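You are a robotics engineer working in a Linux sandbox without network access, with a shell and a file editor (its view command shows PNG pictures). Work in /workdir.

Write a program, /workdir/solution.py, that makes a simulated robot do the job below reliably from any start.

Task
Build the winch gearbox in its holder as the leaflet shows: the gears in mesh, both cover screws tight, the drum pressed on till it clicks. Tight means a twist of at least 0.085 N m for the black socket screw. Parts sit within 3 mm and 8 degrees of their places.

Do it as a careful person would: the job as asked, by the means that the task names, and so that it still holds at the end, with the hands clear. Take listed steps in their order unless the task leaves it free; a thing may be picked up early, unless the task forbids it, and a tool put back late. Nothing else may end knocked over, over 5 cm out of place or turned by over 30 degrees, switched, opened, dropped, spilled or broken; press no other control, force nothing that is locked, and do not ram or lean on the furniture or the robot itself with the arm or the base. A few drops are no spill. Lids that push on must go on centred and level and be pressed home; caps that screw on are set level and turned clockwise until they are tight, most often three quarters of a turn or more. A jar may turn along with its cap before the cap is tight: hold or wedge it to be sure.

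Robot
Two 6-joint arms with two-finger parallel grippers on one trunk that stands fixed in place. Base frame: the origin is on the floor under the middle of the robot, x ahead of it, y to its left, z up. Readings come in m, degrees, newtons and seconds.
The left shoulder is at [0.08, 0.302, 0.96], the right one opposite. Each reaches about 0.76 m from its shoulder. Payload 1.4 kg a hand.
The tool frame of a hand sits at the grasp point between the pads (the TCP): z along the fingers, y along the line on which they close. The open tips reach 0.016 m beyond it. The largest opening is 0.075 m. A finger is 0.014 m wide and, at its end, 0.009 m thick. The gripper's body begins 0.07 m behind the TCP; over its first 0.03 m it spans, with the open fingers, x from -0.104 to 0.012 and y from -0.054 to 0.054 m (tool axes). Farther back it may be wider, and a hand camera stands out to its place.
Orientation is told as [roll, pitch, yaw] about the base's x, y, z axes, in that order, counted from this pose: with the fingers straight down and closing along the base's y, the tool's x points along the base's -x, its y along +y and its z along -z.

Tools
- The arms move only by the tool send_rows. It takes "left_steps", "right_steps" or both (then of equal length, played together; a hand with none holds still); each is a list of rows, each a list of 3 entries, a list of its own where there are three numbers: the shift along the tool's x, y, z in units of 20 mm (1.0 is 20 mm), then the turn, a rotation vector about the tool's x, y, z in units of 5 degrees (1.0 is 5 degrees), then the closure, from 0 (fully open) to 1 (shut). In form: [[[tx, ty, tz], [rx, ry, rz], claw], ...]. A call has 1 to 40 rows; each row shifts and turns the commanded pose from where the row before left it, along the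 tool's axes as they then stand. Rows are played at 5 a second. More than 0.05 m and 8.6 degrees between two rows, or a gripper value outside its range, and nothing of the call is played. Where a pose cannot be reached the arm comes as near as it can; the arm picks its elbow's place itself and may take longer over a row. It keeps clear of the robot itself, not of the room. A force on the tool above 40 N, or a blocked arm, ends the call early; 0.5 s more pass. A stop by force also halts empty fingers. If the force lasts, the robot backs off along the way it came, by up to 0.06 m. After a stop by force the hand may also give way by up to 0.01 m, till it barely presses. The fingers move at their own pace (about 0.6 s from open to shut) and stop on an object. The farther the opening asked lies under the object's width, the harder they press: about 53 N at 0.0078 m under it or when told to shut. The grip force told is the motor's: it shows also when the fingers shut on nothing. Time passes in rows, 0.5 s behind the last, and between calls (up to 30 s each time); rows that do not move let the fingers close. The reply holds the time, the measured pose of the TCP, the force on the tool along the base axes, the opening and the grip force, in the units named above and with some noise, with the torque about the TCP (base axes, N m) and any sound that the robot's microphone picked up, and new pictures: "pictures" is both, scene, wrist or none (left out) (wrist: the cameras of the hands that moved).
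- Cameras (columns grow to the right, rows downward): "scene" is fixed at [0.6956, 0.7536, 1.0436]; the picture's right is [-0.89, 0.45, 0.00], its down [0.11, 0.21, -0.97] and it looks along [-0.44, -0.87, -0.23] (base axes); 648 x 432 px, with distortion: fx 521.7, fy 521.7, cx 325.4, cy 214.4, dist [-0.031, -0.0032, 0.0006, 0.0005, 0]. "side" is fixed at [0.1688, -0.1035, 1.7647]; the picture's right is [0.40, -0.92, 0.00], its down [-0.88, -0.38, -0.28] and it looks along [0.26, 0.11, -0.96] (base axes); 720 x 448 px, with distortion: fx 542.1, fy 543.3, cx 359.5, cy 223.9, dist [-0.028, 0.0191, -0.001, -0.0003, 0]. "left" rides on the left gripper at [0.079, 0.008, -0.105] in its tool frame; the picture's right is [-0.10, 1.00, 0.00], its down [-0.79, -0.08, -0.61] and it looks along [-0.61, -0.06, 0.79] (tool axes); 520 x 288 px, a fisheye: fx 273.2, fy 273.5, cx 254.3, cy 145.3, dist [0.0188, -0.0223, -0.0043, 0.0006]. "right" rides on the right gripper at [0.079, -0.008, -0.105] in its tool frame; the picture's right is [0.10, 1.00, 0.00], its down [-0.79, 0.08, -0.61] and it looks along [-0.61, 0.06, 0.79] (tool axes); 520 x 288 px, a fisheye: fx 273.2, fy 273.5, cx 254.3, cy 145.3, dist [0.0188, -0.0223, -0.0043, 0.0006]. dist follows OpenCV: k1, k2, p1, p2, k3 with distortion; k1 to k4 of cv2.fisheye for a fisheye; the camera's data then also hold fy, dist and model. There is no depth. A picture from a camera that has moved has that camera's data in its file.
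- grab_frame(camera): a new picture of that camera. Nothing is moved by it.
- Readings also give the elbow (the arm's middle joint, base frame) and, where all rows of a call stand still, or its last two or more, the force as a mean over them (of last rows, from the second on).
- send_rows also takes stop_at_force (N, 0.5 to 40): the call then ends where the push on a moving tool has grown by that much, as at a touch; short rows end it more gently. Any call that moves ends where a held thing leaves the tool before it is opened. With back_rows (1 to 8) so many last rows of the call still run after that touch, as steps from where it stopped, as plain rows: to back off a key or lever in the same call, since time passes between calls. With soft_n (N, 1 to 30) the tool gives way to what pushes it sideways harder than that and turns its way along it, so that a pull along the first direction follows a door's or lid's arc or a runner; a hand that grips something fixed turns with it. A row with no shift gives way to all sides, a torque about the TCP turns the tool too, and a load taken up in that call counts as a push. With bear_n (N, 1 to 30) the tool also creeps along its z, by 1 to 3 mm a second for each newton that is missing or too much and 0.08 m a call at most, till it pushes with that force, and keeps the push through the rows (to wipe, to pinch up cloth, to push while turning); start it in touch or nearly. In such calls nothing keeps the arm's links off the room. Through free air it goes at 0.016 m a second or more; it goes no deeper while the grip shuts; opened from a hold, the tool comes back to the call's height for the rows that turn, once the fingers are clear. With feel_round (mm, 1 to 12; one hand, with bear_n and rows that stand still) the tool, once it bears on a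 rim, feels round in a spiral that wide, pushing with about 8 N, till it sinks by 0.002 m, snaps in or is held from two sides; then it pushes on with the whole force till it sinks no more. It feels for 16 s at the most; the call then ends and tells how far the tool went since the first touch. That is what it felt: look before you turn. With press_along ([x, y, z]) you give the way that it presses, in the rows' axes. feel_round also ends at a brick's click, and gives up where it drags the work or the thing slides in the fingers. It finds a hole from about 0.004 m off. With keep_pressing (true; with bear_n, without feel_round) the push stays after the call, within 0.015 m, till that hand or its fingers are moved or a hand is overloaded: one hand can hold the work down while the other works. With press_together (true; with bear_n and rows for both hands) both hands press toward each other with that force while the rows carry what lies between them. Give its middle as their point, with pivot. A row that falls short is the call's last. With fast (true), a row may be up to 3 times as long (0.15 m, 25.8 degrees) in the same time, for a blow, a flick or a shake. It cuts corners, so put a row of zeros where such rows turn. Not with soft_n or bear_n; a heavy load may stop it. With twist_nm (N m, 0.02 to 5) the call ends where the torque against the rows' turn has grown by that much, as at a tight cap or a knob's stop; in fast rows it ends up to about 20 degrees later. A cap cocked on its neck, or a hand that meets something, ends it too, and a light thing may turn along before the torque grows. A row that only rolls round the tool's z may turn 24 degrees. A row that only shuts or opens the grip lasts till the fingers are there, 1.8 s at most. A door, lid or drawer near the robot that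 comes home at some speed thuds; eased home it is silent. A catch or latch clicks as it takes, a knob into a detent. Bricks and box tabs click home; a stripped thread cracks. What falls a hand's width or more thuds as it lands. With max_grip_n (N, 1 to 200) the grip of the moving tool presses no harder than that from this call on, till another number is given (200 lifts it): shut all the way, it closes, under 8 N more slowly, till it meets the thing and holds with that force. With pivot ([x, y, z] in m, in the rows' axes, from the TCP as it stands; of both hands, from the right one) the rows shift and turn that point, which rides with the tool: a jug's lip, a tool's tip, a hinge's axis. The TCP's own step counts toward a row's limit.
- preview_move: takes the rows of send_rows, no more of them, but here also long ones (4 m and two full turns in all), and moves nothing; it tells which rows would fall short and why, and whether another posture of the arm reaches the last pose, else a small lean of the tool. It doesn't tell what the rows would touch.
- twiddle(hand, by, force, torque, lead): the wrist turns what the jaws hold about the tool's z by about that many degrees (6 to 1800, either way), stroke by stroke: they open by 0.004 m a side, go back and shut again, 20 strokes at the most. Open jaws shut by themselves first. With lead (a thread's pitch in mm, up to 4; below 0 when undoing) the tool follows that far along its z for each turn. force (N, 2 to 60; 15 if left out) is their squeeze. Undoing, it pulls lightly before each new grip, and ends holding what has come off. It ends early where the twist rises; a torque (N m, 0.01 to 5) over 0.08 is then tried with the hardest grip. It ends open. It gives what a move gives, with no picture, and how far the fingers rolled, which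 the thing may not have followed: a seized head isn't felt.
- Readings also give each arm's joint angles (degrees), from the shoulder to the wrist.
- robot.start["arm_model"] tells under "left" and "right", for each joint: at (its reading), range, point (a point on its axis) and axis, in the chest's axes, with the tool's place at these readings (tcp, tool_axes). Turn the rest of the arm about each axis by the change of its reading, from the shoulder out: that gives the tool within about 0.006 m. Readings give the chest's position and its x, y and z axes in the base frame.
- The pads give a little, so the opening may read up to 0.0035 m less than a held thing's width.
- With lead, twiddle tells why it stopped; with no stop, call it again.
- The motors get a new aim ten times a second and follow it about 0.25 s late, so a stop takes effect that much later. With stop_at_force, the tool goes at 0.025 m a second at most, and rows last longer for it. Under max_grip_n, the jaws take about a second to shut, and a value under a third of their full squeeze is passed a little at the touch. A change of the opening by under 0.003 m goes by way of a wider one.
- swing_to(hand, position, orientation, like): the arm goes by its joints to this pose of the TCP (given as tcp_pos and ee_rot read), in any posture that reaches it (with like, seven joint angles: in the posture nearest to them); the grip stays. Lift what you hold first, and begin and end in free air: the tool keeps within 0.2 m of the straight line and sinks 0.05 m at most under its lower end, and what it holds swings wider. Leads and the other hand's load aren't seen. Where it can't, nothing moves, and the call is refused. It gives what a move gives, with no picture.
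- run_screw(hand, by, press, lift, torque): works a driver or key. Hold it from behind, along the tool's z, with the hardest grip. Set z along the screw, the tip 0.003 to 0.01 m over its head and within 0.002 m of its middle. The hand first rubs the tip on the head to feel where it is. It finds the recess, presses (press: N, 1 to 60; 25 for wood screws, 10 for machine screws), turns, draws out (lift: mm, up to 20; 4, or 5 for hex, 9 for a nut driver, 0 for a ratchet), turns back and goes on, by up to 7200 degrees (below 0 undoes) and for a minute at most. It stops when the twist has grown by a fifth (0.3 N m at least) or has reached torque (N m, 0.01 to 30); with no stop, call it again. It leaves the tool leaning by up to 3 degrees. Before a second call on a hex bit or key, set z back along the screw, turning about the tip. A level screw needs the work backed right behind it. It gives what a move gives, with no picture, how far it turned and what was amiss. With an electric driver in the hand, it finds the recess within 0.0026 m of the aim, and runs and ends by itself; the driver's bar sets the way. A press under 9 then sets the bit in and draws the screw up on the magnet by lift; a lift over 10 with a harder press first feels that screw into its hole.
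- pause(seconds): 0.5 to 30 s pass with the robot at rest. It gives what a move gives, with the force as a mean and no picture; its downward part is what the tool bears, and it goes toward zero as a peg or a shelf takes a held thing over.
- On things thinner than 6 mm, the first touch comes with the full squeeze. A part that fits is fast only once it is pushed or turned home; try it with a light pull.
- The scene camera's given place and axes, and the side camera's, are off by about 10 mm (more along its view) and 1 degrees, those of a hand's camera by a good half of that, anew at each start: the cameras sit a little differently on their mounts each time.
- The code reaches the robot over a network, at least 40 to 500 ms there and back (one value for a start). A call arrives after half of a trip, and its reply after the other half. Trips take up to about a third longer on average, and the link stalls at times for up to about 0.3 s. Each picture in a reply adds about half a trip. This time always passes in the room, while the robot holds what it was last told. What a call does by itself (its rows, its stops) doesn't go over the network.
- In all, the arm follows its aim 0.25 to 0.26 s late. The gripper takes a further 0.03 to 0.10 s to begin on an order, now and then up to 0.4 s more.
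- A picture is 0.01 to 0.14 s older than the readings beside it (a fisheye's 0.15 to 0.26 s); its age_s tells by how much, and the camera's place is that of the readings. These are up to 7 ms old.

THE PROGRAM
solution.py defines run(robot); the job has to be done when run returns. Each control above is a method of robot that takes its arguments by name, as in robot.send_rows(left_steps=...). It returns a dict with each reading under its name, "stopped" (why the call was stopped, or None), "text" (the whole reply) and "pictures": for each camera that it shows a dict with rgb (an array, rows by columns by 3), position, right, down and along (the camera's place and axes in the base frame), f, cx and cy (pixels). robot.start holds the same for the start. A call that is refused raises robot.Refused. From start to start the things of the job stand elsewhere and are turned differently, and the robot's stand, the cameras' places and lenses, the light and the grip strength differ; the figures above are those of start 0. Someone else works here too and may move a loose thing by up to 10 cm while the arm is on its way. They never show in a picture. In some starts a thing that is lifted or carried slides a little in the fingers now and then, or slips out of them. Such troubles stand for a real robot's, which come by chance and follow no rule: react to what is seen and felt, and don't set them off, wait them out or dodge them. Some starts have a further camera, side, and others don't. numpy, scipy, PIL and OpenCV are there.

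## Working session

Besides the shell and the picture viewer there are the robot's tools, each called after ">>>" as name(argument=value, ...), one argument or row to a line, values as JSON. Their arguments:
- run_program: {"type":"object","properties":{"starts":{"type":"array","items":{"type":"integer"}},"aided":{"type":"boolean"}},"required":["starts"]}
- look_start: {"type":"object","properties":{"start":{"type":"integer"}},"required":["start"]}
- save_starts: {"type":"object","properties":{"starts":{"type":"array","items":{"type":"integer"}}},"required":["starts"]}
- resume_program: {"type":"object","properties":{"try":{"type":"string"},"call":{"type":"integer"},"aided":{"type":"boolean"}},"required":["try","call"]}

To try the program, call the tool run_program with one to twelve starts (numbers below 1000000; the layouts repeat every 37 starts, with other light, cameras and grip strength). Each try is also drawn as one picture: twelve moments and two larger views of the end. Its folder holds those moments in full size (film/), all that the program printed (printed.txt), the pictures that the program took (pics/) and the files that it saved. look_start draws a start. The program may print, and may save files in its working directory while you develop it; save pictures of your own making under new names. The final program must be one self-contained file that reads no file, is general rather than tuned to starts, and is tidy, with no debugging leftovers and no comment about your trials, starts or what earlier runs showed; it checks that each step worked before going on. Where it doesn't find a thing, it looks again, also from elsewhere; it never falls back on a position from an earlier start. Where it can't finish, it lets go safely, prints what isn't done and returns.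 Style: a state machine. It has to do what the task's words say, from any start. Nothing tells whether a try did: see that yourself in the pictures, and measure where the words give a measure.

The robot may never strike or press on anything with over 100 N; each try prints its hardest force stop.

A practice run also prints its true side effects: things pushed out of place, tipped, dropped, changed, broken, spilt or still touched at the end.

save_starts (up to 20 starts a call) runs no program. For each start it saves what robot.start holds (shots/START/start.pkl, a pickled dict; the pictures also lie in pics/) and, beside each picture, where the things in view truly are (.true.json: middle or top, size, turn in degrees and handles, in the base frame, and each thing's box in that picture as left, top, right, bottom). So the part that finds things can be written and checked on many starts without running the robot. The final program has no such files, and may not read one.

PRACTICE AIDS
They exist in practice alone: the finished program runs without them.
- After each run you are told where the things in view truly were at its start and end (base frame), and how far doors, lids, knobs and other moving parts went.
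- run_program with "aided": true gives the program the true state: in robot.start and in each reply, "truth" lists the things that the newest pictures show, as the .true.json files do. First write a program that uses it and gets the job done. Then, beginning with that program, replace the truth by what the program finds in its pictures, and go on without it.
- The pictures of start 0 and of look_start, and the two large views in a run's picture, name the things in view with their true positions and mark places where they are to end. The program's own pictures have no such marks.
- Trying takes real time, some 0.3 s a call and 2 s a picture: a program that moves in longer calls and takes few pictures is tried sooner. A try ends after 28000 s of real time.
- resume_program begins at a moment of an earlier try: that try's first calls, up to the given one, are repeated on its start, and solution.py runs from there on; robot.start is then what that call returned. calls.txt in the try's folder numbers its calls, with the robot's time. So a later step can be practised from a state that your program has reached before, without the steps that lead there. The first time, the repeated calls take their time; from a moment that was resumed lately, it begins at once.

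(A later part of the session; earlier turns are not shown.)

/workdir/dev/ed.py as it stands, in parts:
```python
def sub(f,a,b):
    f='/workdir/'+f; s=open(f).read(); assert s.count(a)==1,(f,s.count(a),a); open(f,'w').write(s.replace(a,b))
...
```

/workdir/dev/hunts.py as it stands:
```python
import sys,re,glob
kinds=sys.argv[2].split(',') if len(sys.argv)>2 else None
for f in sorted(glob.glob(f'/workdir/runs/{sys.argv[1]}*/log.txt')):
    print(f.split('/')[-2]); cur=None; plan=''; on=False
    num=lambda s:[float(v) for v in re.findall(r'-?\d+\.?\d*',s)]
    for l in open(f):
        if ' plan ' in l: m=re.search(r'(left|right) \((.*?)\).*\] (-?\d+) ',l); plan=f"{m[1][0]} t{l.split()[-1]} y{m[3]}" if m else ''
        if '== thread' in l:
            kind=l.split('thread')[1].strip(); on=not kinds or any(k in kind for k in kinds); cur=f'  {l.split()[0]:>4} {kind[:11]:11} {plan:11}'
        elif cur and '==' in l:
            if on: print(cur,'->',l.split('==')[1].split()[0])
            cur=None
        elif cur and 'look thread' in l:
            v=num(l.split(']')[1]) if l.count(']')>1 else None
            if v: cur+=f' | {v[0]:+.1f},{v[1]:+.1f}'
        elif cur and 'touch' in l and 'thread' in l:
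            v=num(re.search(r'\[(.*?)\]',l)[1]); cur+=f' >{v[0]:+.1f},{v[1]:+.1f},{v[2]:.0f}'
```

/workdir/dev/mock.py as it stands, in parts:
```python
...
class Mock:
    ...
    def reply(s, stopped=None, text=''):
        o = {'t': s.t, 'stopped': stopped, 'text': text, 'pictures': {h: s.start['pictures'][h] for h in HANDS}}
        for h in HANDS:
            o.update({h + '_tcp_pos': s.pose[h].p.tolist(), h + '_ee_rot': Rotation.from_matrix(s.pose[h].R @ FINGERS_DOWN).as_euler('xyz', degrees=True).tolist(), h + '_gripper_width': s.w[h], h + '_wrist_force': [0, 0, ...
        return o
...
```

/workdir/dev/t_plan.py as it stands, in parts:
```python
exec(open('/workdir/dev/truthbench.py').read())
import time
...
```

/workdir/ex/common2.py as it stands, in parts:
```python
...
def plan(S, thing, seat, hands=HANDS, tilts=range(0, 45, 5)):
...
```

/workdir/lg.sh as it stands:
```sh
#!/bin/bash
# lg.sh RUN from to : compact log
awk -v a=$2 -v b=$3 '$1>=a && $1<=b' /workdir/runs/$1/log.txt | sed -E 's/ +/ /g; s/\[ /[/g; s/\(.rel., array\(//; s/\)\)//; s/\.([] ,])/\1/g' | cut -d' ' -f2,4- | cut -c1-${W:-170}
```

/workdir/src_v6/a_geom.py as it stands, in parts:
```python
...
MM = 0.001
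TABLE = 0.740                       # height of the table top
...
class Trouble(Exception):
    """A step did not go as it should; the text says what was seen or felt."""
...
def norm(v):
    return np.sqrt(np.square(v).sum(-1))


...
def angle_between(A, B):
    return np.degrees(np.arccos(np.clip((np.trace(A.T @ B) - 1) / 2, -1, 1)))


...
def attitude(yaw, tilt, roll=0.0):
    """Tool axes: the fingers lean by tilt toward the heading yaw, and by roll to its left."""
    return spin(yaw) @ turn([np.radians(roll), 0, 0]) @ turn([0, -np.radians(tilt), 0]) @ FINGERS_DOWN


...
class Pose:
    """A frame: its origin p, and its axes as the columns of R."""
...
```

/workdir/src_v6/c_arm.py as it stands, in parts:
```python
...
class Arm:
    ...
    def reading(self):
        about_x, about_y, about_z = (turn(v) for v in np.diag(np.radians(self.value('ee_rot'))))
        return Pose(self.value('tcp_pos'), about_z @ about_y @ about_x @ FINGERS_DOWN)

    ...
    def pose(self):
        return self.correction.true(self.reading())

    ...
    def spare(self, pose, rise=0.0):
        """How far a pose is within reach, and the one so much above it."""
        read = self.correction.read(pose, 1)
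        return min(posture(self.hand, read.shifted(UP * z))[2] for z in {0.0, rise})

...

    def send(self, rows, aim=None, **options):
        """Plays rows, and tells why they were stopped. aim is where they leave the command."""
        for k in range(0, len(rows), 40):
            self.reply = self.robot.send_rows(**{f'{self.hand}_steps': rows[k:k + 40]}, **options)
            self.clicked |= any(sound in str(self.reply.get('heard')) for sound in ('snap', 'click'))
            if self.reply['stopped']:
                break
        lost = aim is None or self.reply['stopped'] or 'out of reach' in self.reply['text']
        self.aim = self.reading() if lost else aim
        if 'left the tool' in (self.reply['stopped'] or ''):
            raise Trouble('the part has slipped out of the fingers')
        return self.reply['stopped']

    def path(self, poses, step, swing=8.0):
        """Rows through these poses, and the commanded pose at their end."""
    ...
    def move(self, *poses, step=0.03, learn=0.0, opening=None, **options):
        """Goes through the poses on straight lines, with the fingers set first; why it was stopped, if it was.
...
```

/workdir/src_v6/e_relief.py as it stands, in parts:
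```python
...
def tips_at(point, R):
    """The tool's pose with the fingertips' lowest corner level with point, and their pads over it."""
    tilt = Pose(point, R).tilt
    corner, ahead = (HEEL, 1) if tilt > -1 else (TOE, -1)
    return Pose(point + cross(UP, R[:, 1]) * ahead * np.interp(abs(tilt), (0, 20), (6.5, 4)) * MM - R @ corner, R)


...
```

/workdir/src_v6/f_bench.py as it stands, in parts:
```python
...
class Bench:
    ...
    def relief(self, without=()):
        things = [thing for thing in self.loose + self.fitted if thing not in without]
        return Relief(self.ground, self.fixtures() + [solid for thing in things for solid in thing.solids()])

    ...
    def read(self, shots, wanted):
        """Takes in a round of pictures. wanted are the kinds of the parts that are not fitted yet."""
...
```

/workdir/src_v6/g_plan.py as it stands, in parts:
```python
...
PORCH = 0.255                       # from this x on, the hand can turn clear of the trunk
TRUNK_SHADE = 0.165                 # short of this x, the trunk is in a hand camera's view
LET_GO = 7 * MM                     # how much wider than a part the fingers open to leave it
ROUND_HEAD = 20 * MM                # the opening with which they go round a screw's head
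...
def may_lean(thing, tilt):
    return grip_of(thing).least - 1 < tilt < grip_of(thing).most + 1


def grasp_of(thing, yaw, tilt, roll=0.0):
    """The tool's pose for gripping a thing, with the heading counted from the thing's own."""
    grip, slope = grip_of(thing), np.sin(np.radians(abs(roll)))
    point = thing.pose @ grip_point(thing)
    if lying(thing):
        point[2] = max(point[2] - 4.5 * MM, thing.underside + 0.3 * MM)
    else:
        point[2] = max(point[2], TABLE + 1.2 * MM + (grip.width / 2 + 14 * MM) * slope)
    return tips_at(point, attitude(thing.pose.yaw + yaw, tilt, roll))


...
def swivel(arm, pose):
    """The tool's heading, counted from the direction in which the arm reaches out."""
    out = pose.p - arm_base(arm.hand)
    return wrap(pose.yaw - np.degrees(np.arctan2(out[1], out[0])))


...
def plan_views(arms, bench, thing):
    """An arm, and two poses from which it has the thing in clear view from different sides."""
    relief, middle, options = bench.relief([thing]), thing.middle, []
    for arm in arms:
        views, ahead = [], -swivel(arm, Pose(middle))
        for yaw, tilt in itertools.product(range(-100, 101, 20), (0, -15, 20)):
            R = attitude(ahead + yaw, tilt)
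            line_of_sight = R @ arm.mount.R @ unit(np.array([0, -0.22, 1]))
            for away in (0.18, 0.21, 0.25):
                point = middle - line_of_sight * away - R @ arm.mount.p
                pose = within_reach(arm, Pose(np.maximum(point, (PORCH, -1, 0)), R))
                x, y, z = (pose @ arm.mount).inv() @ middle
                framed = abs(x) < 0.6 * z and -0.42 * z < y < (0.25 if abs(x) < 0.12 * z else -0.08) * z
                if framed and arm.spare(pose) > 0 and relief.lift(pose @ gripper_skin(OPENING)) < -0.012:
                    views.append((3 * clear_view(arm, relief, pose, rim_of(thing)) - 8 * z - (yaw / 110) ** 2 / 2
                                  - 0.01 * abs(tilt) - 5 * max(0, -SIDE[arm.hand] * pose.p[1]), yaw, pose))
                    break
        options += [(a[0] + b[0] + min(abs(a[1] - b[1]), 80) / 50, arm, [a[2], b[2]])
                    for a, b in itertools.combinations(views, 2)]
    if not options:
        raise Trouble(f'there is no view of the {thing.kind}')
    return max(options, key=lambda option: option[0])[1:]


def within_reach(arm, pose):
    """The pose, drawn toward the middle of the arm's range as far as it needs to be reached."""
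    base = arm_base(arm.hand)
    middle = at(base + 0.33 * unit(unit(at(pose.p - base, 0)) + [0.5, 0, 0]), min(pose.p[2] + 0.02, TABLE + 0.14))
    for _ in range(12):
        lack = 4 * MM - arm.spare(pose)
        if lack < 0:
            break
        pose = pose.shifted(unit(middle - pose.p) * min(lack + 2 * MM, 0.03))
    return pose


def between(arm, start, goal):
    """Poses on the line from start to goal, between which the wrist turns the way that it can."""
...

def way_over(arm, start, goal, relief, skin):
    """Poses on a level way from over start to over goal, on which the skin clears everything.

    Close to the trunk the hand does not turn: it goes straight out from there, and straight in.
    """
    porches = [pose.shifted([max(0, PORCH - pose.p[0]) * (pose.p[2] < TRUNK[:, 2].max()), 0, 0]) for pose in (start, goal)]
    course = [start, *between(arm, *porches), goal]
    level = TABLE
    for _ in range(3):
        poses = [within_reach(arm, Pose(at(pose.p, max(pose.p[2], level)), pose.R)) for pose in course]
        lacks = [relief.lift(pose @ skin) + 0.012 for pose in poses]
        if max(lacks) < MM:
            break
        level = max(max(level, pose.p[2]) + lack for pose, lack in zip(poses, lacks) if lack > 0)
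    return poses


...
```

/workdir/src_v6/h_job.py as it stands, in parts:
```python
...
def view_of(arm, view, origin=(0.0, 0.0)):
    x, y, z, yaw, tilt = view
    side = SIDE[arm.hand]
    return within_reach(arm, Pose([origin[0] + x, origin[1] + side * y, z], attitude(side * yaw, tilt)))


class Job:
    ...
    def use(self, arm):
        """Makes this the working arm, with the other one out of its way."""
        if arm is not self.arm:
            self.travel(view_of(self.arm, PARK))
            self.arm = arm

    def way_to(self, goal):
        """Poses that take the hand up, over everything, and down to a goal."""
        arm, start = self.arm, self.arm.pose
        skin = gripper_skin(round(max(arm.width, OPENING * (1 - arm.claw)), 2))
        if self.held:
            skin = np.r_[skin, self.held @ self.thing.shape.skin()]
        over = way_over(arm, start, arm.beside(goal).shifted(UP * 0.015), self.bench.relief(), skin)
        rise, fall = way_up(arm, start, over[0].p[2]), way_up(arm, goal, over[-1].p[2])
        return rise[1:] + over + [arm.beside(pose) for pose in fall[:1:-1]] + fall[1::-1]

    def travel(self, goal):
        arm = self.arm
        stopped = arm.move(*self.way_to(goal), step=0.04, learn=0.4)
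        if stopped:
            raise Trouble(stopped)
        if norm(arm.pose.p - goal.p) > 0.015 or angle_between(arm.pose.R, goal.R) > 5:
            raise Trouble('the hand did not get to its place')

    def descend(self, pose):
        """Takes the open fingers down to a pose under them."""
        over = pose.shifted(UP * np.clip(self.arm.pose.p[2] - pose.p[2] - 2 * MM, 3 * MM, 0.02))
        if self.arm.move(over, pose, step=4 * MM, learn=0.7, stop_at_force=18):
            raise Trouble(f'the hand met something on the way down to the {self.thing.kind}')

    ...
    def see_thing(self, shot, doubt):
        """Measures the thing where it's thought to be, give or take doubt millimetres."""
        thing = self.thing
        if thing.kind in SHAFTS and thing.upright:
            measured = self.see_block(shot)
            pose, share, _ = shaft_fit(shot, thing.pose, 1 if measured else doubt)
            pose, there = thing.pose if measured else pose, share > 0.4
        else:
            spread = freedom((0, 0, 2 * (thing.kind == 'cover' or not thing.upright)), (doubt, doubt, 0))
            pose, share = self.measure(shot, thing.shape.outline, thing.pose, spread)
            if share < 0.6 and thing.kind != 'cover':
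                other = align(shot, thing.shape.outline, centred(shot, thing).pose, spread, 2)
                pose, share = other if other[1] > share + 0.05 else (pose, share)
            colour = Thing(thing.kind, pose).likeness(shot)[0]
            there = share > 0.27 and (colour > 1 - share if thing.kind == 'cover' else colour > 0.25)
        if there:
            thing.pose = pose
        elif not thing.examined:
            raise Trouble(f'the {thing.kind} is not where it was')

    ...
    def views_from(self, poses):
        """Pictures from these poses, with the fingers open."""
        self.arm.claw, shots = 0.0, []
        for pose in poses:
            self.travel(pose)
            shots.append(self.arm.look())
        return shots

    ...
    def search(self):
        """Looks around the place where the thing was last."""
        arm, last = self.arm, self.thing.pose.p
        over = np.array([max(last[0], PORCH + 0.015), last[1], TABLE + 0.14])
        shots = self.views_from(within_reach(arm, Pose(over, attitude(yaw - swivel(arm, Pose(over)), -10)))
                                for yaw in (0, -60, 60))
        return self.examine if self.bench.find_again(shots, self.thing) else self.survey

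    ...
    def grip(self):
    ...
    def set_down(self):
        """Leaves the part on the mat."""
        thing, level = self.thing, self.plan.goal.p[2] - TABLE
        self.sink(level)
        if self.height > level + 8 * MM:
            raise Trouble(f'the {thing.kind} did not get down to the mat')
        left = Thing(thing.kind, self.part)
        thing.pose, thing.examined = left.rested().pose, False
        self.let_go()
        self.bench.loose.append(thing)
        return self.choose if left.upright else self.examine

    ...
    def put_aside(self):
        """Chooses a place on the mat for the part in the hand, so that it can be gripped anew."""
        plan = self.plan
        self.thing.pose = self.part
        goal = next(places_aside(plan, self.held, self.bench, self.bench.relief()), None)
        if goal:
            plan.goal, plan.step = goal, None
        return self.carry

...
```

```bash
cd /workdir && cat > /tmp/s1.py <<'E'
import re,glob,numpy as np
rows=[]
for f in sorted(glob.glob('runs/03[3-7]_start*/log.txt')):
    Ls=open(f).read().split('\n'); kind=''; st=''
    for i,l in enumerate(Ls):
        m=re.search(r'plan ([a-z ]+) \[',l)
        if m: kind=m.group(1)
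        m=re.search(r'== (\w+)',l)
        if m: st=m.group(1)
        if ' see_thing ' in l:
            sh=float(re.search(r'share ([\d.]+)',l).group(1)); lk=re.search(r'likeness ([\d.-]+)',Ls[i+1])
            t=re.search(r'\(\[([^\]]*)\], (\d+)',l); p=np.array(re.search(r'see_thing \[([^\]]*)\]',l).group(1).split(),float)
            if lk: 
                d=np.linalg.norm(np.array(eval(t.group(1)))[:2]*1e3-p[:2]) if t else -1
                rows.append((sh+float(lk.group(1)),sh,float(lk.group(1)),f.split('/')[1],l.split()[0],st,kind,int(t.group(2)) if t else None,round(d)))
print(len(rows))
for r in sorted(rows)[:45]: print(f'{r[0]:.2f}',*r[1:])
E
python3 /tmp/s1.py; cat src/f_bench.py
```

```text
474
0.18 0.18 0.0 033_start46 328 approach orange gear 0 96
0.20 0.2 0.0 033_start42 631 approach blue gear 0 70
0.22 0.22 0.0 033_start46 56 grip bush 0 8
0.23 0.23 0.0 037_start8 395 approach drum 0 88
0.29 0.29 0.0 034_start78 214 approach pinion 0 67
0.42 0.42 0.0 034_start79 194 approach orange gear 0 81
0.42 0.42 0.0 036_start16 213 approach blue gear 0 90
0.52 0.26 0.26 037_start15 99 examine bush 90 17
0.53 0.25 0.28 033_start46 117 grip bush 0 9
0.57 0.17 0.4 033_start41 97 grip bush 0 18
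0.61 0.33 0.28 037_start15 110 examine bush 90 5
0.69 0.31 0.38 037_start15 144 grip bush 90 10
0.70 0.29 0.41 037_start15 142 approach bush 90 10
0.76 0.29 0.47 037_start15 99 examine bush 90 17
0.80 0.72 0.08 035_start77 307 approach cover 0 10
0.81 0.25 0.56 033_start41 134 grip bush 0 12
0.84 0.25 0.59 033_start41 115 grip bush 0 14
0.87 0.26 0.61 037_start27 200 grip pinion 0 14
0.89 0.45 0.44 033_start46 316 examine spacer 0 412
0.99 0.58 0.41 034_start78 94 grip bush 0 10
1.00 0.22 0.78 033_start46 316 examine spacer 0 407
1.00 0.31 0.69 033_start42 584 grip pinion 0 29
1.01 0.15 0.86 033_start46 343 grip orange gear 0 9
1.06 0.23 0.83 033_start46 339 examine orange gear 0 11
1.06 0.28 0.78 033_start42 669 grip cover 0 12
1.07 0.32 0.75 033_start42 667 approach cover 0 11
1.09 0.33 0.76 033_start46 393 grip pinion 0 10
1.09 0.33 0.76 034_start79 164 approach spacer 0 21
1.11 0.27 0.84 033_start42 567 approach orange gear 0 20
1.11 0.4 0.71 037_start15 110 examine bush 90 5
1.12 0.29 0.83 033_start46 339 examine orange gear 0 11
1.12 0.27 0.85 033_start46 341 approach orange gear 0 9
1.12 0.38 0.74 036_start27 192 grip pinion 0 13
1.12 0.4 0.72 035_start77 194 grip pinion 0 10
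1.14 0.3 0.84 033_start50 222 approach orange gear 0 11
1.14 0.28 0.86 033_start42 686 grip cover 10 20
1.16 0.29 0.87 033_start50 224 grip orange gear 0 10
1.17 0.21 0.96 033_start46 406 approach blue gear 0 11
1.17 0.32 0.85 033_start42 684 approach cover 10 21
1.17 0.34 0.83 033_start50 259 grip pinion 0 11
1.17 0.47 0.7 033_start46 383 grip pinion 0 10
1.18 0.57 0.61 035_start81 206 grip pinion 0 11
1.20 0.24 0.96 033_start46 408 grip blue gear 0 10
1.20 0.48 0.72 033_start42 37 approach bush 0 20
1.20 0.62 0.58 033_start42 715 approach screw 0 20
# --------------------------------------------------------------------------
# Finding what is on the table
# --------------------------------------------------------------------------

WOOD = ('beech', 'table', 'bronze')
DARK = ('black', 'grey')
STEEL = ('grey', 'white', 'black', 'glass')
COLOURS_OF = {'bush': ('bronze',), 'short shaft': STEEL, 'long shaft': STEEL, 'spacer': DARK,
              'orange gear': ('orange',), 'pinion': ('white',), 'blue gear': ('blue',),
              'cover': ('glass',), 'screw': DARK, 'drum': ('red',)}
CELL = 2 * MM
CELLS = np.stack(np.meshgrid(*(c + (np.arange(n // 2) + 0.5) * CELL for c, n in zip(Relief.CORNER, Relief.SIZE)),
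                             [0.0], indexing='ij'), -1)[:, :, 0]


def cell_of(points):
    return tuple(np.clip(((points[..., :2] - Relief.CORNER) / CELL).astype(int), 0, np.array(CELLS.shape[:2]) - 1).T)


class Thing:
    """A part of the gearbox, and where it is."""

    def __init__(self, kind, pose):
        self.kind, self.pose = kind, pose
        self.examined = False       # whether it has been measured from two sides where it is
        self.turned = 0.0           # the degrees by which a screw has been turned in its hole

    @property
    def shape(self):
        return SHAPES[self.kind]

    def solids(self):
        return [self.pose @ solid for solid in self.shape.solids()]

    @property
    def middle(self):
        return self.pose @ at((0, 0), self.shape.height / 2)

    @property
    def underside(self):
        return (self.pose @ self.shape.skin())[:, 2].min()

    @property
    def lean(self):
        return np.degrees(np.arccos(np.clip(self.pose.R[2, 2], -1, 1)))

    @property
    def upright(self):
        return self.lean < 8

    def on_level(self, z):
        return Thing(self.kind, self.pose.shifted(UP * (z - self.underside)))

    def rested(self, z=TABLE):
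        """Itself as it will lie when it is let go on a level face."""
        lean = min(LEANS[self.kind], key=lambda lean: abs(lean - self.lean))
        x, y, _ = self.pose.R[:, 2]
        return laid(self.kind, self.middle, np.degrees(np.arctan2(-y, -x)) if lean else self.pose.yaw, lean).on_level(z)

    def reverse(self):
        """Takes its other end for its foot."""
        self.pose = self.pose @ Pose([0, 0, self.shape.height], turn([np.pi, 0, 0]))

    def likeness(self, shot):
        return likeness(shot, self.solids(), COLOURS_OF[self.kind])


def laid(kind, middle, yaw, lean):
    """A thing whose foot is swung from under its middle toward the heading yaw."""
    R = spin(yaw) @ turn([0, -np.radians(lean), 0])
    return Thing(kind, Pose(middle - R[:, 2] * SHAPES[kind].height / 2, R))


def bearings(kind, middle, leans):
    """A thing of this kind in all the ways in which it could lie with these leans."""
    return [laid(kind, middle, yaw, lean) for lean in leans for yaw in range(0, 360, 30 if lean % 180 else 360)]


def likeness(shot, solids, colours):
    """How well a silhouette agrees with the pixels of these colours, from 0 to 1.

    Also gives how many of its pixels are in view, their share, and how far the colours lie off it.
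    """
    corners = shot.project(np.concatenate(solids))
    low = np.maximum(corners.min(0) - 8, 0).astype(int)
    high = np.minimum(corners.max(0) + 9, shot.hidden.shape[::-1]).astype(int)
    if (high - low < 12).any():
        return 0.0, 0, 0, np.zeros(2)
    crop = np.s_[low[1]:high[1], low[0]:high[0]]
    whole = shot.paint(solids)[crop]
    inside = whole & ~shot.hidden[crop]
    own = shot.coloured(colours, crop) & grown(whole, 4)
    if inside.sum() < 0.25 * whole.sum() or not (own & inside).any():
        return 0.0, 0, 0, np.zeros(2)
    found = own | (inside & shot.coloured(STEEL, crop))
    offset = np.mean(np.nonzero(found), 1) - np.mean(np.nonzero(inside), 1)
    score = (found & inside).sum() / (found | inside).sum() * min(1, 1.6 * own[inside].mean())
    return score, inside.sum(), inside.sum() / whole.sum(), offset[::-1]


def agreement(shots, solids, colours):
    """The likeness in the two best of the pictures that show the solids large enough."""
    scores = [score * min(1, pixels / 60) for score, pixels, *_ in (likeness(s, solids, colours) for s in shots)]
    return np.mean(sorted(scores)[-2:])


def centred(shot, thing):
    """The thing, shifted on its level till it lies on its colour in the picture."""
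    for _ in range(3):
        middle = thing.middle
        way = shot.on_level(shot.project(middle) + thing.likeness(shot)[3], middle[2]) - middle
        thing = Thing(thing.kind, thing.pose.shifted(way))
    return thing


def shaft_fit(shot, pose, doubt):
    """A shaft's pose in the block, the share of its edges found, and that of a long one's upper end."""
    pose, share = align(shot, above(SHAPES['short shaft'], BLOCK_TOP - HOLE_FLOOR + 2 * MM), pose,
                        freedom((0.7, 0.7, 0), (doubt, doubt, 0)), 1.5)
    upper = above(SHAPES['long shaft'], SHAPES['short shaft'].height + 3 * MM)
    return pose, share, align(shot, upper, pose, freedom((0.3, 0.3, 0)))[1]


def shaft_top(shot, upright):
    """How far the top of a shaft in its bush leans from the pose upright, and the share of its edges found."""
    lever = upright.p[2] - TABLE - FLOOR
    leans = np.array([[1, 0, 0, 0, -lever, 0], [0, 1, 0, lever, 0, 0]]) * np.radians(1.8)
    pose, share = align(shot, above(Round([(3, -22, 0)]), -21 * MM), upright,
                        leans.T @ leans + freedom((0.3, 0.3, 0), (0.3, 0.3, 0)), 2.2)
    return at(pose.p - upright.p, 0), share


def match(shots, thing):
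    """How well a thing agrees with all of these pictures."""
    scores = [score * np.sqrt(share) for score, _, share, _ in (thing.likeness(shot) for shot in shots)]
    return sum(scores) / (len(shots) + 0.3) - max(0, TABLE - thing.underside) / 0.02


def climb(shots, thing, free):
    """The pose near the thing's that agrees best with the pictures; if free, also in height and lean."""
    def moved(terms):
        return laid(thing.kind, terms[:3], *terms[3:])

    terms = np.r_[thing.middle, thing.pose.yaw, thing.lean]
    steps = np.diag([MM, MM, MM * free, 5 * (free or thing.lean % 179 > 1), 5 * free])
    score = match(shots, thing)
    for scale in (3, 3, 1.5, 1.5, 0.7, 0.7, 0.3):
        for step in [way * step * scale for step in steps[steps.any(1)] for way in (1, -1)]:
            while (better := match(shots, moved(terms + step))) > score:
                score, terms = better, terms + step
    yaw, lean = terms[3], wrap(terms[4])
    return laid(thing.kind, terms[:3], yaw + 180 * (lean < 0), abs(lean))


def edge_share(shots, thing):
    """The share of its edges that the nearest pictures show."""
    return np.mean([align(shot, thing.shape.outline, centred(shot, thing).pose, freedom(shifts=(1, 1, 0)))[1]
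                    for shot in nearest_views(shots, thing.middle[None])] or [0])


def top_view(shots, colours, z, farthest=0.5):
    """For each of CELLS, the share of the views that show these colours at that height; -1 if none."""
    votes, total = np.zeros((2,) + CELLS.shape[:2], np.float32)
    for shot in shots:
        way = CELLS + (UP * z - shot.pose.p)
        near = (norm(way) < farthest) & (way @ shot.pose.R[:, 2] > 0.5 * norm(way))
        uv = shot.project(way[near] + shot.pose.p)
        seen = shot.shows(uv)
        near[near] = seen
        u, v = np.rint(uv[seen]).astype(int).T
        weight = norm(way[near]) ** -3
        votes[near] += weight * shot.coloured(colours)[v, u]
        total[near] += weight
    return np.where(total > 0, votes / (total + 1e-9), -1)


def find_slab(view, half):
    """The level frame of the rectangle that stands out best in a top view, and how well."""
    reach = int((norm(half) + 0.012) / CELL)
    spots = np.dstack(np.meshgrid(*[np.arange(-reach, reach + 1) * CELL] * 2, indexing='ij'))
    best = Pose([0, 0, TABLE]), 0.0
    for yaw in range(-90, 90, 3):
        beyond = (abs(spots @ spin(yaw)[:2, :2]) - half).max(2)
        inside, around = beyond < 0, (beyond > 0) & (beyond < 0.01)
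        merit = cv2.filter2D(np.maximum(view, 0), -1, np.float32(inside / inside.sum() - around / around.sum()))
        if merit.max() > best[1]:
            best = Pose(at(CELLS[np.unravel_index(merit.argmax(), merit.shape)], TABLE), spin(yaw)), merit.max()
    return best


def nearest_views(shots, points):
    """The two pictures that show the points best."""
    rated = [(shot.shows(shot.project(points)).mean(), norm(shot.pose.p - points.mean(0)), shot) for shot in shots]
    return [shot for share, _, shot in sorted(rated, key=lambda r: r[1] / (r[0] ** 2 + 1e-6))[:2] if share > 0.5]


def fit_slab(shots, outline, pose, turns=(0, 180)):
    """The best fit of an outline near a rough pose, which may be the wrong way round."""
    fits = []
    for yaw in turns:
        fit, shares = Pose(pose.p, spin(yaw) @ pose.R), [0.0]
        for k, shot in enumerate(nearest_views(shots, pose @ outline(UP)[0])):
            fit, share = align(shot, outline, fit, freedom((0, 0, 2), (3, 3, 0)), 0 if k else 2.5)
            shares.append(share)
        fits.append((fit, np.mean(shares[1:] or shares)))
    return max(fits, key=lambda fit: fit[1])


def find_case(shots):
    pose, merit = find_slab(top_view(shots, ('purple',), TABLE + FLOOR, 0.35), CASE_HALF)
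    if merit < 0.3:
        return None
    pose, share = fit_slab(shots, case_outline, pose)
    filled = max(likeness(shot, [pose @ solid for solid in CASE_SOLIDS], ('purple',))[0] for shot in shots)
    return pose if share > 0.5 and filled > 0.8 else None


def covers(pose, half, point):
    return (abs((pose.inv() @ point)[:2]) < half).all()


class Bench:
    """The table as far as it is known: the case, the parts, and all that is in the way."""

    def __init__(self):
        self.case = self.block = self.rest = None
        self.loose, self.fitted = [], []
        self.leans = {}             # by their places: how far the tops of the fitted shafts stand aside
        self.ground = np.zeros(CELLS.shape[:2], np.uint8)
        self.mat = self.bare = np.zeros(CELLS.shape[:2], bool)

    def fixtures(self):
        groups = (self.case, CASE_SOLIDS + HOLDER), (self.block, [BLOCK, KEY_STEM, KEY_HANDLE]), (self.rest, REST_BARS)
        return [TRUNK] + [pose @ solid for pose, solids in groups if pose for solid in solids]

    def relief(self, without=()):
        things = [thing for thing in self.loose + self.fitted if thing not in without]
        return Relief(self.ground, self.fixtures() + [solid for thing in things for solid in thing.solids()])

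    def of_kind(self, kind):
        return [thing for thing in self.loose if thing.kind == kind]

    def at_place(self, place):
        """The fitted parts on the axis at this place of the case."""
        axis = self.case @ at((0, place), 0)
        return [thing for thing in self.fitted if norm((thing.pose.p - axis)[:2]) < 4 * MM]

    def with_moved(self, thing, there):
        """The bench as it would be with a loose thing at another place."""
        bench = copy.copy(self)
        bench.loose = [there if other is thing else other for other in self.loose]
        return bench

    def swap_names(self, thing, kind):
        """The thing has proved to be of this kind, so one that was taken for such is of its kind."""
        others = self.of_kind(kind)
        if others:
            others[0].kind, others[0].pose = thing.kind, Pose(at(others[0].middle, others[0].underside))
        thing.kind = kind
        self.loose.append(self.loose.pop(self.loose.index(thing)))

    def find_again(self, shots, lost):
        """Looks for one thing in new pictures; whether it was found."""
        self.loose = [thing for thing in self.loose if thing is not lost]
        if lost.kind == 'cover':
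            found = self.sight_cover(shots)
        else:
            found = lost.kind in SHAFTS and self.sightings(shots, [lost.kind]) or self.sight_fallen(shots, lost.kind)
        if found:
            lost.pose = found[0].pose
        self.loose.append(lost)
        return bool(found)

    def read(self, shots, wanted):
        """Takes in a round of pictures. wanted are the kinds of the parts that are not fitted yet."""
        self.read_ground(shots)
        self.read_block(shots)
        self.loose = self.sight_cover(shots) if 'cover' in wanted else []
        self.loose += self.sightings(shots, wanted)
        for kind in wanted:
            if kind != 'cover' and len(self.of_kind(kind)) < wanted.count(kind):
                self.loose += self.sight_fallen(shots, kind)

    def read_block(self, shots):
        """The block is found by the red key that stands at one of its ends."""
        key = find_slab(top_view(shots, ('red',), TABLE + KEY_HANDLE[:, 2].mean()), KEY_HANDLE.max(0)[:2] - (0, KEY_HOLE))[0]
        guesses = [key @ Pose([0, 0, 0], spin(yaw + half)) @ Pose([0, -KEY_HOLE, 0])
                   for yaw in (-6, -3, 0, 3, 6) for half in (0, 180)]
        fits = [fit_slab(shots, block_outline, guess, (0,)) for guess in guesses + [self.block] if guess]
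        pose, share = max(fits, key=lambda fit: fit[1] + agreement(shots, [fit[0] @ BLOCK], WOOD))
        if share > 0.25:
            self.block = pose

    def shafts_in_block(self, shots):
        """A rating for each length of shaft in each hole of the block that holds one."""
        for y in BLOCK_HOLES:
            pose = Pose(self.block @ at((0, y), HOLE_FLOOR))
            fits = [shaft_fit(shot, pose, 1) for shot in nearest_views(shots, pose.p[None] + UP * 0.04)]
            if fits and np.mean([fit[1] for fit in fits]) > 0.42:
                yield 1.5, Thing('short shaft', pose)
                yield 1.5 + np.mean([fit[2] for fit in fits]), Thing('long shaft', pose)

    def sight_cover(self, shots):
        """The cover, on its rest or flat on the table."""
        found = []
        for z in (REST_TOP, 0) if self.rest else (REST_TOP,):
            pose, merit = find_slab(top_view(shots, ('glass',), TABLE + z + 4 * MM), CASE_HALF)
            if merit > 0.3:
                found.append(fit_slab(shots, SHAPES['cover'].outline, pose.shifted(UP * z)))
        if not found:
            return []
        pose = max(found, key=lambda fit: fit[1])[0]
        if pose.p[2] > TABLE + REST_TOP / 2:
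            self.rest = pose.shifted(-UP * REST_TOP)
        return [Thing('cover', pose)]

    def read_ground(self, shots):
        """Maps the mat, the bare table, and the height of the large things that stand on it.

        Dark things count as boxes; white ones, like the leaflet, rise away from the robot.
        """
        teal, wood, dark, white = (top_view(shots, colours, MAT) for colours in
                                   (('mat',), ('table', 'beech'), DARK, ('white',)))
        _, patches, stats, _ = cv2.connectedComponentsWithStats(np.uint8(grown(grown(teal > 0.5, -2), 4)))
        if len(stats) < 2:
            raise Trouble('the cutting mat is not in view')
        self.mat = grown(patches == 1 + stats[1:, cv2.CC_STAT_AREA].argmax(), -2)
        self.bare = self.mat | (wood > 0.3)
        near, right = np.percentile(CELLS[self.bare][:, :2], 0.3, axis=0)
        other = (teal >= 0) & (teal + wood < 0.12) & (CELLS[..., 0] > near + 0.015) & (CELLS[..., 1] > right + 0.015)
        boxes = grown(grown(other & (dark > 0.5), -9), 9)
        _, patches = cv2.connectedComponents(np.uint8(grown(grown(other & ~boxes, -7), 7)))
        slopes = (np.bincount(patches.ravel(), white.ravel() > 0.6) * CELL ** 2 > 0.003)[patches] & (patches > 0)
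        depth = np.zeros(slopes.shape)
        for k in range(1, len(depth)):
            depth[k] = np.where(slopes[k] | ((teal[k] < 0) & (depth[k - 1] > 0)), depth[k - 1] + CELL, 0)
        heights = np.maximum(np.where(depth > 0, 1.45 * depth + 8 * MM, 0), grown(boxes, 13) * 0.08)
        self.ground = np.minimum(heights / MM, 255).astype(np.uint8)

    def may_stand_at(self, point):
        """Whether a part is to be expected with its foot at this point, on the table or on the cover."""
        if point[2] > TABLE:
            return any(covers(cover.pose, CASE_HALF + 4 * MM, point) for cover in self.of_kind('cover'))
        taken = [(cover.pose, CASE_HALF) for cover in self.of_kind('cover')] + [(self.case, HOLDER_HALF), (self.block, BLOCK_HALF)]
        return not any(pose and covers(pose, half, point) for pose, half in taken)

    def on_table(self, thing):
        """Whether the thing has bare table around it, or stands on the cover."""
        around = ring(thing.shape.radius + 9 * MM, 0, 24, thing.middle)[0]
        return thing.pose.p[2] > TABLE + 5 * MM or self.bare[cell_of(around)].mean() > 0.45

    def blobs(self, shots, kind):
        """Places for a thing of this kind under the blobs of its colour, each with its nearest picture."""
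        shape, found = SHAPES[kind], []
        floors = {TABLE} | {cover.pose.p[2] + cover.shape.height for cover in self.of_kind('cover')}
        for shot in shots:
            mask = grown(grown(shot.coloured(COLOURS_OF[kind]), 1), -1)
            _, _, stats, centres = cv2.connectedComponentsWithStats(np.uint8(mask))
            for z in floors:
                feet = shot.on_level(centres[1:], z + shape.height / 2) - UP * shape.height / 2
                away = norm(feet - shot.pose.p)
                size = stats[1:, cv2.CC_STAT_AREA] * (away / shot.focal[0]) ** 2
                size /= shape.radius * (1.8 * shape.radius + shape.height)
                for k in np.nonzero((away < 0.42) & (size > 0.25) & (size < 2.5))[0]:
                    thing = Thing(kind, Pose(at(feet[k], z)))
                    if self.may_stand_at(thing.pose.p) and self.on_table(thing):
                        found.append((away[k] / min(size[k], 0.7), thing, shot))
        kept = []
        for _, thing, shot in sorted(found, key=lambda blob: blob[0]):
            if sum(norm(thing.pose.p - other.pose.p) < 6 * MM for other, _ in kept) < 2:
                kept.append((thing, shot))
        return kept

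    def sightings(self, shots, wanted):
        """The likeliest places of the wanted parts as they are laid out, apart from the known things."""
        rated = list(self.shafts_in_block(shots)) if self.block else []
        for kind in sorted(set(wanted) - {'cover', *SHAFTS}):
            for thing, shot in self.blobs(shots, kind):
                for bearing in bearings(kind, thing.middle, LEANS[kind][:2 if kind == 'screw' else 1]):
                    guess = centred(shot, bearing.on_level(thing.pose.p[2]))
                    if guess.likeness(shot)[0] < 0.35:
                        continue
                    colour = agreement(shots, guess.solids(), COLOURS_OF[kind])
                    if colour > 0.3:
                        rated.append((edge_share(shots, guess) + 0.3 * colour - 0.05 * (not guess.upright), guess))
        found, wanted = [], list(wanted)
        for score, thing in sorted(rated, key=lambda pair: -pair[0]):
            apart = all(norm((thing.middle - other.middle)[:2]) > thing.shape.radius + other.shape.radius
                        for other in found + self.loose if other.kind != 'cover')
            if score > 0.35 and apart and thing.kind in wanted:
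                wanted.remove(thing.kind)
                found.append(thing)
        return found

    def without_known(self, shot):
        """The picture with the colours of what is known to be there hidden."""
        pale = ('grey', 'white', 'glass')
        groups = [(thing.solids(), pale if thing.kind == 'cover' else COLOURS_OF[thing.kind] + STEEL)
                  for thing in self.loose + self.fitted]
        for pose, solids, colours in ((self.case, HOLDER, STEEL), (self.block, [BLOCK], WOOD), (self.rest, REST_BARS, WOOD),
                                      (self.block, [KEY_STEM, KEY_HANDLE], STEEL + ('red',))):
            if pose:
                groups.append(([pose @ ((s[:, None] + s) / 2).reshape(-1, 3) for s in solids], colours))
        plain = copy.copy(shot)
        plain.labels = shot.labels
        for solids, colours in groups:
            plain.hidden = plain.hidden | grown(shot.paint(solids), 2) & shot.coloured(colours)
        return plain

    def spots_of(self, shots, kind):
        """Points over the table at which the pictures agree on a blob of this kind's colour."""
        shape, spots = SHAPES[kind], []
        table = grown(grown(self.bare, 25), -25) & (self.ground == 0)
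        masks = [grown(grown(shot.coloured(COLOURS_OF[kind]), -1), 1) for shot in shots]
        blurred = [cv2.GaussianBlur(np.float32(mask), (0, 0), 2.5) for mask in masks]
        for shot, mask in zip(shots, masks):
            _, _, stats, centres = cv2.connectedComponentsWithStats(np.uint8(mask))
            for area, centre in zip(stats[1:, cv2.CC_STAT_AREA], centres[1:]):
                points = shot.on_level(centre, TABLE + np.arange(3, 60, 2) * MM)
                away = norm(points[0] - shot.pose.p)
                size = area * (away / shot.focal[0]) ** 2 / (shape.radius * (1.8 * shape.radius + shape.height))
                if away < 0.42 and 0.2 < size < 3 and table[cell_of(points[0])]:
                    support = sum(sample(image, view.project(points)[None])[0] * view.shows(view.project(points))
                                  for view, image in zip(shots, blurred)) - 3 * (points[:, 2] - TABLE)
                    spots.append((support.max() * min(size, 0.7), points[support.argmax()]))
        kept = []
        for _, spot in sorted(spots, key=lambda spot: -spot[0]):
            if all(norm(spot - other) > 6 * MM for other in kept):
                kept.append(spot)
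        return kept[:8]

    def sight_fallen(self, shots, kind):
        """A part that may lie anywhere and in any way, in a list; that is empty if none is in view."""
        relief, rated = self.relief(), []
        shots = [self.without_known(shot) for shot in shots]
        for spot in self.spots_of(shots, kind):
            views = sorted((shot for shot in shots if shot.shows(shot.project(spot))
                            and relief.seen(shot.pose.p, spot[None] + UP * 3 * MM)),
                           key=lambda shot: norm(shot.pose.p - spot))[:3]
            guesses = []
            for z in {TABLE, relief.under(spot, 1)} if views else ():
                for lean in LEANS[kind]:
                    starts = [centred(views[0], thing.on_level(z)) for thing in bearings(kind, spot, [lean])]
                    guesses.append(climb(views, max(starts, key=lambda thing: match(views, thing)), False))
            rated += [(match(views, thing) + edge_share(views, thing) - 0.04 * (not thing.upright), thing) for thing in guesses]
            if len(views) > 1:
                starts = bearings(kind, spot, LEANS[kind])
                thing = climb(views, max(starts, key=lambda thing: match(views, thing)), True)
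                if relief.under(thing.pose @ thing.shape.skin(), 2).max() > max(thing.underside, TABLE) + 3 * MM:
                    rated.append((match(views, thing) + edge_share(views, thing) - 0.12, thing))
        return [thing for score, thing in sorted(rated, key=lambda pair: -pair[0])[:1] if score > 0.7]
```

```bash
cd /workdir && cat > /tmp/ed1.py <<'E'
import sys; sys.path.insert(0,'/workdir/dev'); from ed import *
H,G,C,R='src/h_job.py','src/g_plan.py','src/c_arm.py','src/e_relief.py'
sub(C,'''            if self.reply['stopped']:
                break
        lost = aim is None or self.reply['stopped'] or 'out of reach' in self.reply['text']
        self.aim = self.reading() if lost else aim
''','''            if self.reply['stopped'] or 'out of reach' in self.reply['text']:
                aim = self.reading()
                break
        self.aim = aim
''')
sub(C,'def send(self, rows, aim=None, **options):','def send(self, rows, aim, **options):')
sub(R,'np.interp(abs(tilt), (0, 20), (6.5, 4))','np.interp(abs(tilt), (0, 20, 45), (6.5, 4, 0.5))')
sub(G,'''        point[2] = max(point[2], TABLE + 1.2 * MM + (grip.width / 2 + 14 * MM) * slope)
''','''        deeper = 3 * MM * (thing.kind in ('bush', 'screw') and not may_lean(thing, tilt))
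        point[2] = max(point[2] - deeper, TABLE + 1.2 * MM + (grip.width / 2 + 14 * MM) * slope)
''')
sub(G,'''def within_reach(arm, pose):
    """The pose, drawn toward the middle of the arm's range as far as it needs to be reached."""''','''def within_reach(arm, pose, margin=4 * MM):
    """The pose, drawn toward the middle of the arm's range till it has this much to spare."""''')
sub(G,'lack = 4 * MM - arm.spare(pose)','lack = margin - arm.spare(pose)')
sub(G,'def way_over(arm, start, goal, relief, skin):','def way_over(arm, start, goal, relief, skin, margin):')
sub(G,'max(pose.p[2], level)), pose.R)) for pose in course]','max(pose.p[2], level)), pose.R), margin) for pose in course]')
sub(G,"pose = within_reach(arm, Pose(np.maximum(point, (PORCH, -1, 0)), R))","pose = within_reach(arm, Pose(np.maximum(point, (PORCH, -1, 0)), R), EASY)")
sub(G,"LET_GO = 7 * MM ","EASY = 10 * MM                      # the reach to spare at poses that need not be exact\nLET_GO = 7 * MM ")
sub(H,"attitude(side * yaw, tilt)))","attitude(side * yaw, tilt)), EASY)")
sub(H,'''    def way_to(self, goal):''','''    def way_to(self, goal, margin=EASY):''')
sub(H,"self.bench.relief(), skin)","self.bench.relief(), skin, margin)")
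between(H,"    def travel(self, goal):","    def descend(self, pose):",'''    def go_toward(self, goal):
        """Whether the hand gets to a goal. Where friction or a joint's end leaves it short, it sets out again."""
        arm = self.arm
        for margin in (EASY, 1.5 * EASY, 2.5 * EASY):
            stopped = arm.move(*self.way_to(goal, margin), step=0.04, learn=0.4)
            if stopped:
                raise Trouble(stopped)
            if norm(arm.pose.p - goal.p) < 0.015 and angle_between(arm.pose.R, goal.R) < 5:
                return True
        return False

    def travel(self, goal):
        if not self.go_toward(goal):
            raise Trouble('the hand did not get to its place')

''')
s=open(H).read()
s=s.replace("self.travel(view_of(","self.go_toward(view_of(").replace('''            self.travel(pose)
            shots.append''','''            self.go_toward(pose)
            shots.append''')
open(H,'w').write(s)
sub(H,"attitude(yaw - swivel(arm, Pose(over)), -10)))","attitude(yaw - swivel(arm, Pose(over)), -10)), EASY)")
sub(H,"there = share > 0.27 and (colour > 1 - share if thing.kind == 'cover' else colour > 0.25)","there = share > 0.65 or share + colour > (1 if thing.kind == 'cover' else 0.75)")
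sub(H,'''        self.thing.pose = self.part
        goal =''','''        self.thing.pose, plan.width = self.part, self.arm.width + 1.5 * MM
        goal =''')
sub(H,"        return self.choose if left.upright else self.examine","        return self.choose if left.upright and not self.troubles else self.examine")
E
python3 /tmp/ed1.py; cat dev/ed.py; grep -n "\.send(" src/*.py; W=200 ./lg.sh 037_start8 325 345
```

```text
def sub(f,a,b):
    f='/workdir/'+f; s=open(f).read(); assert s.count(a)==1,(f,s.count(a),a); open(f,'w').write(s.replace(a,b))
def between(f,a,z,b):
    """replaces from the start of a up to the start of z"""
    f='/workdir/'+f; s=open(f).read(); assert s.count(a)==1,(f,s.count(a),a); i=s.index(a); j=s.index(z,i+1); open(f,'w').write(s[:i]+b+s[j:])
src/c_arm.py:212:        stopped = self.send(self.still(2 * (opening is not None)) + rows, aim, **options)
src/c_arm.py:221:        stopped = self.send(self.rows(start, goal, 1.5 * MM), goal, stop_at_force=force)
src/c_arm.py:234:        return self.send(self.rows(self.aim, aim, step) + self.still(settle), aim, **options)
src/c_arm.py:240:        return 'torque' in (self.send(rows, self.aim @ Pose([0, 0, 0], spin(angle)), twist_nm=torque) or '')
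src/c_arm.py:252:        return self.send(rows, aim, **options)
src/c_arm.py:256:        return self.send(self.still(2), self.aim, **options)
src/c_arm.py:260:        self.send(self.still(1), self.aim, pictures='wrist')
325 run_down move 16 [280.1 97.6 808.7] F [-2 2 0] w 20.20 ('T', -0.04, -33) 
326 run_down move 16 [279.7 97 809.2] F [2 -2 3] w 8.30 ('T', 0.07, -142) 
327 run_down move 16 [281 98.1 808.2] F [2 -1 -0] w 20.40 ('T', -0.03, -33) 
328 run_down move 16 [280.5 97.6 808.2] F [2 -3 1] w 9.10 ('T', 0.05, -142) 
329 run_down move 16 [281 98.4 809.1] F [1 -2 0] w 19.80 ('T', -0.04, -33) 
330 run_down move 16 [280 97.6 808.7] F [1 -2 1] w 8.80 ('T', 0.02, -142) 
331 run_down move 16 [279 98.4 808.6] F [-3 1 -1] w 19.90 ('T', -0.07, -33) 
332 run_down move 16 [280.6 97.5 808.7] F [1 -2 -0] w 8.80 ('T', -0.02, -142) 
333 run_down move 16 [280.3 97.8 808.5] F [2 -3 -1] w 19.90 ('T', -0.04, -32) 
334 run_down move 16 [280.5 97.9 808.6] F [2 -3 2] w 7.90 ('T', 0.06, -142) 
335 run_down move 16 [280.5 97.9 808.6] F [1 -1 -1] w 19.60 ('T', -0.01, -32) 
336 run_down move 16 [280.4 97.6 808.3] F [2 -3 0] w 8.20 ('T', 0.04, -142) 
337 run_down move 16 [280.7 99.2 809.2] F [1 -0 0] w 20.20 ('T', -0.03, -33) 
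338 run_down move 16 [280.2 97.8 808.7] F [-1 2 -0] w 7.90 ('T', 0.04, -142) 
339 run_down move 16 [280 98 808.9] F [2 -1 -1] w 19.60 ('T', -0.02, -32) 
340 run_down move 16 [280.1 97.3 808.3] F [-0 -0 -0] w 8.10 ('T', -0.02, -142) 
341 run_down move 16 [279.8 98.5 809 ] F [1 -1 -1] w 20.10 ('T', -0.03, -33) 
342 run_down move 16 [280.4 97.3 808.4] F [2 -3 1] w 7.70 ('T', -0.01, -142) 
343 run_down move 16 [280.6 98.6 809.4] F [0 -0 -1] w 20.10 ('T', -0.01, -33) 
344 run_down move 16 [280.1 97.1 808.1] F [3 -4 -0] w 8.20 ('T', 0.09, -142) 
345 run_down move 16 [280.8 97.4 808.5] F [0 -3 0] w 20.30 ('T', -0.02, -32) 
345 == tighten screw
```

```bash
cd /workdir && grep -n "TROUBLE" runs/037_start8/log.txt; n=$(grep "TROUBLE" runs/037_start8/log.txt | head -1 | awk '{print $1}'); W=200 ./lg.sh 037_start8 $((n-6)) $((n+10)); python3 dev/hunts.py 037 | cut -c1-200
```

```text
623: 375  962.6 !! TROUBLE the part has slipped out of the fingers
663: 395 1016.1 !! TROUBLE the drum is not where it was
369 run_down move 17 [279.7 -18.6 807.5] F [-0 1 1] w 7.70 ('T', 0.08, -94) 
370 run_down move 17 [280.4 -18.1 808.6] F [-2 3 2] w 19.70 ('T', -0.06, 25) 
371 run_down move 17 [280.1 -20.2 808.5] F [2 -3 2] w 8.10 ('T', 0.07, -94) 
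372 run_down move 17 [279.7 -18 808.5] F [1 -3 -1] w 20.20 ('T', -0.04, 25) 
373 run_down move 18 [279.5 -20.7 808.8] F [4 -6 0] w 8.30 ('T', 0.05, -94) 
374 run_down move 17 [279.9 -18.9 808.6] F [-2 3 -1] w 20.30 ('T', -0.04, 25) 
375 STOP stopped in row 14 (left hand): the held thing left the tool; the commanded pose is now the measured one
375 !! TROUBLE the part has slipped out of the fingers
375 == recover screw
376 recover set_opening 2 [281.6 -20.1 811.3] F [0 -0 0] w 20.10 
376 == choose screw
376 == reach_screw screw
377 travel move 14 [279.8 -19.3 829.4] F [1 0 1] w 20.10 
378 look reach_screw [0.3 0.2 0.3] 
378 see_case [280.3 39.7 740 ] d [0 0 0.2 -0 -0.5 0 ] share 0.37 
378 reach_screw [280.4 -18.1 778.2] d [0 -0 0 0.2 -0.2 -0 ] share 0.85 ([0.28, -0.008, 0.786], 0, -173.0)
379 travel move 34 [280.3 -16.7 828.8] F [-0 1 1] w 20.10 
380 look reach_screw [-0.1 0 0.2] 
380 see_case [280.4 39.9 740 ] d [0 0 -0.1 0.1 -0.3 -0 ] share 0.48 
380 reach_screw [280.2 -18.2 778.2] d [-0.1 -0.2 0 -0 -0.1 -0.1] share 0.55 ([0.28, -0.008, 0.786], 0, -173.0)
381 descend move 5 [280.2 -16.9 814.1] F [0 -1 1] w 20.10 
382 descend move 3 [279.4 -17.6 806.9] F [-3 3 0] w 20.10 
382 == run_down screw
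383 run_down move 18 [279.7 -18 806.7] F [-1 -0 2] w 8.30 ('T', -0.01, -95) 
384 run_down move 18 [279.9 -18.5 804.8] F [3 -3 -2] w 20.20 ('T', -0.03, 24) 
384 == tighten screw
385 tighten move 3 [279.7 -18.1 804.8] F [2 -4 -1] w 20.20 
037_start15
    45 bush        l t0 y-84   | +0.6,+1.2 >+1.2,+1.6,15 | -0.7,+1.0 >-0.2,+0.4,15 | +0.3,+0.5 >+0.2,+0.8,14 -> seat
    72 bush        l t12 y-12  | +0.3,+0.3 >+0.0,+0.5,15 -> seat
037_start25
037_start27
    45 bush        l t0 y-84   | +1.0,-0.1 >+1.1,+0.1,16 | +1.7,+0.4 | +1.1,+0.3 >+1.5,-0.2,16 | -0.4,+1.0 >+0.1,+1.1,14 -> seat
    76 bush        r t8 y60    | +0.3,-0.1 >+0.1,-1.3,8 -> seat
    92 bush        l t8 y-60   | +0.8,-0.1 >+0.4,+0.2,14 | -0.5,+1.3 >-0.6,+0.8,14 | +1.0,-0.5 >+1.3,-0.6,15 -> seat
   120 short shaft r t25 y84   | +0.4,-1.0 >+0.7,-1.5,8 -> seat
   136 short shaft l t15 y-60  | +0.6,+1.7 | +0.3,+1.7 >+0.7,+0.9,8 -> seat
   154 long shaft  r t20 y36   | -0.0,-0.2 >-0.3,+0.4,8 -> seat
   170 spacer      r t12 y24   | -0.4,+0.4 -> seat
   187 orange gear r t-4 y84   | +0.5,+0.1 -> seat
037_start8
    45 bush        l t0 y-84   | +0.7,+0.8 >+0.7,+0.9,15 | +0.2,-0.2 >+0.8,-0.8,15 -> seat
    67 bush        l t25 y-84  | -0.2,+1.2 >+0.2,+0.3,15 -> seat
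    86 bush        l t-8 y-36  | -0.9,-0.6 >-0.5,+0.1,12 >+0.5,-0.2,8 -> seat
   102 short shaft l t4 y-84   | +0.6,+0.3 >+0.5,-0.0,7 -> seat
   117 short shaft l t8 y-48   | +0.2,+1.8 >+0.2,+0.6,8 -> seat
   132 long shaft  l t8 y-48   | +0.1,+0.4 >+0.3,+0.2,7 -> seat
   162 spacer      l t-4 y-24  | +1.2,+0.0 -> seat
   191 orange gear r t4 y84    | +3.2,-0.8 | +1.7,+0.7 -> seat
   213 pinion      l t15 y-84  | +0.6,-1.0 -> seat
   231 blue gear   l t4 y-60   | +0.2,+0.7 -> seat
   258 cover       r t8 y90    | +0.2,-1.1 -> seat
   278 screw       l t8 y-48   | +0.7,+0.4 >+0.5,-0.7,41 -> seat
   294 screw       r t8 y12    | +0.3,-1.9 | +1.0,-0.4 >+0.4,-0.9,41 -> seat
   415 drum        l t0 y-48   | +0.3,+0.5 -> press
```

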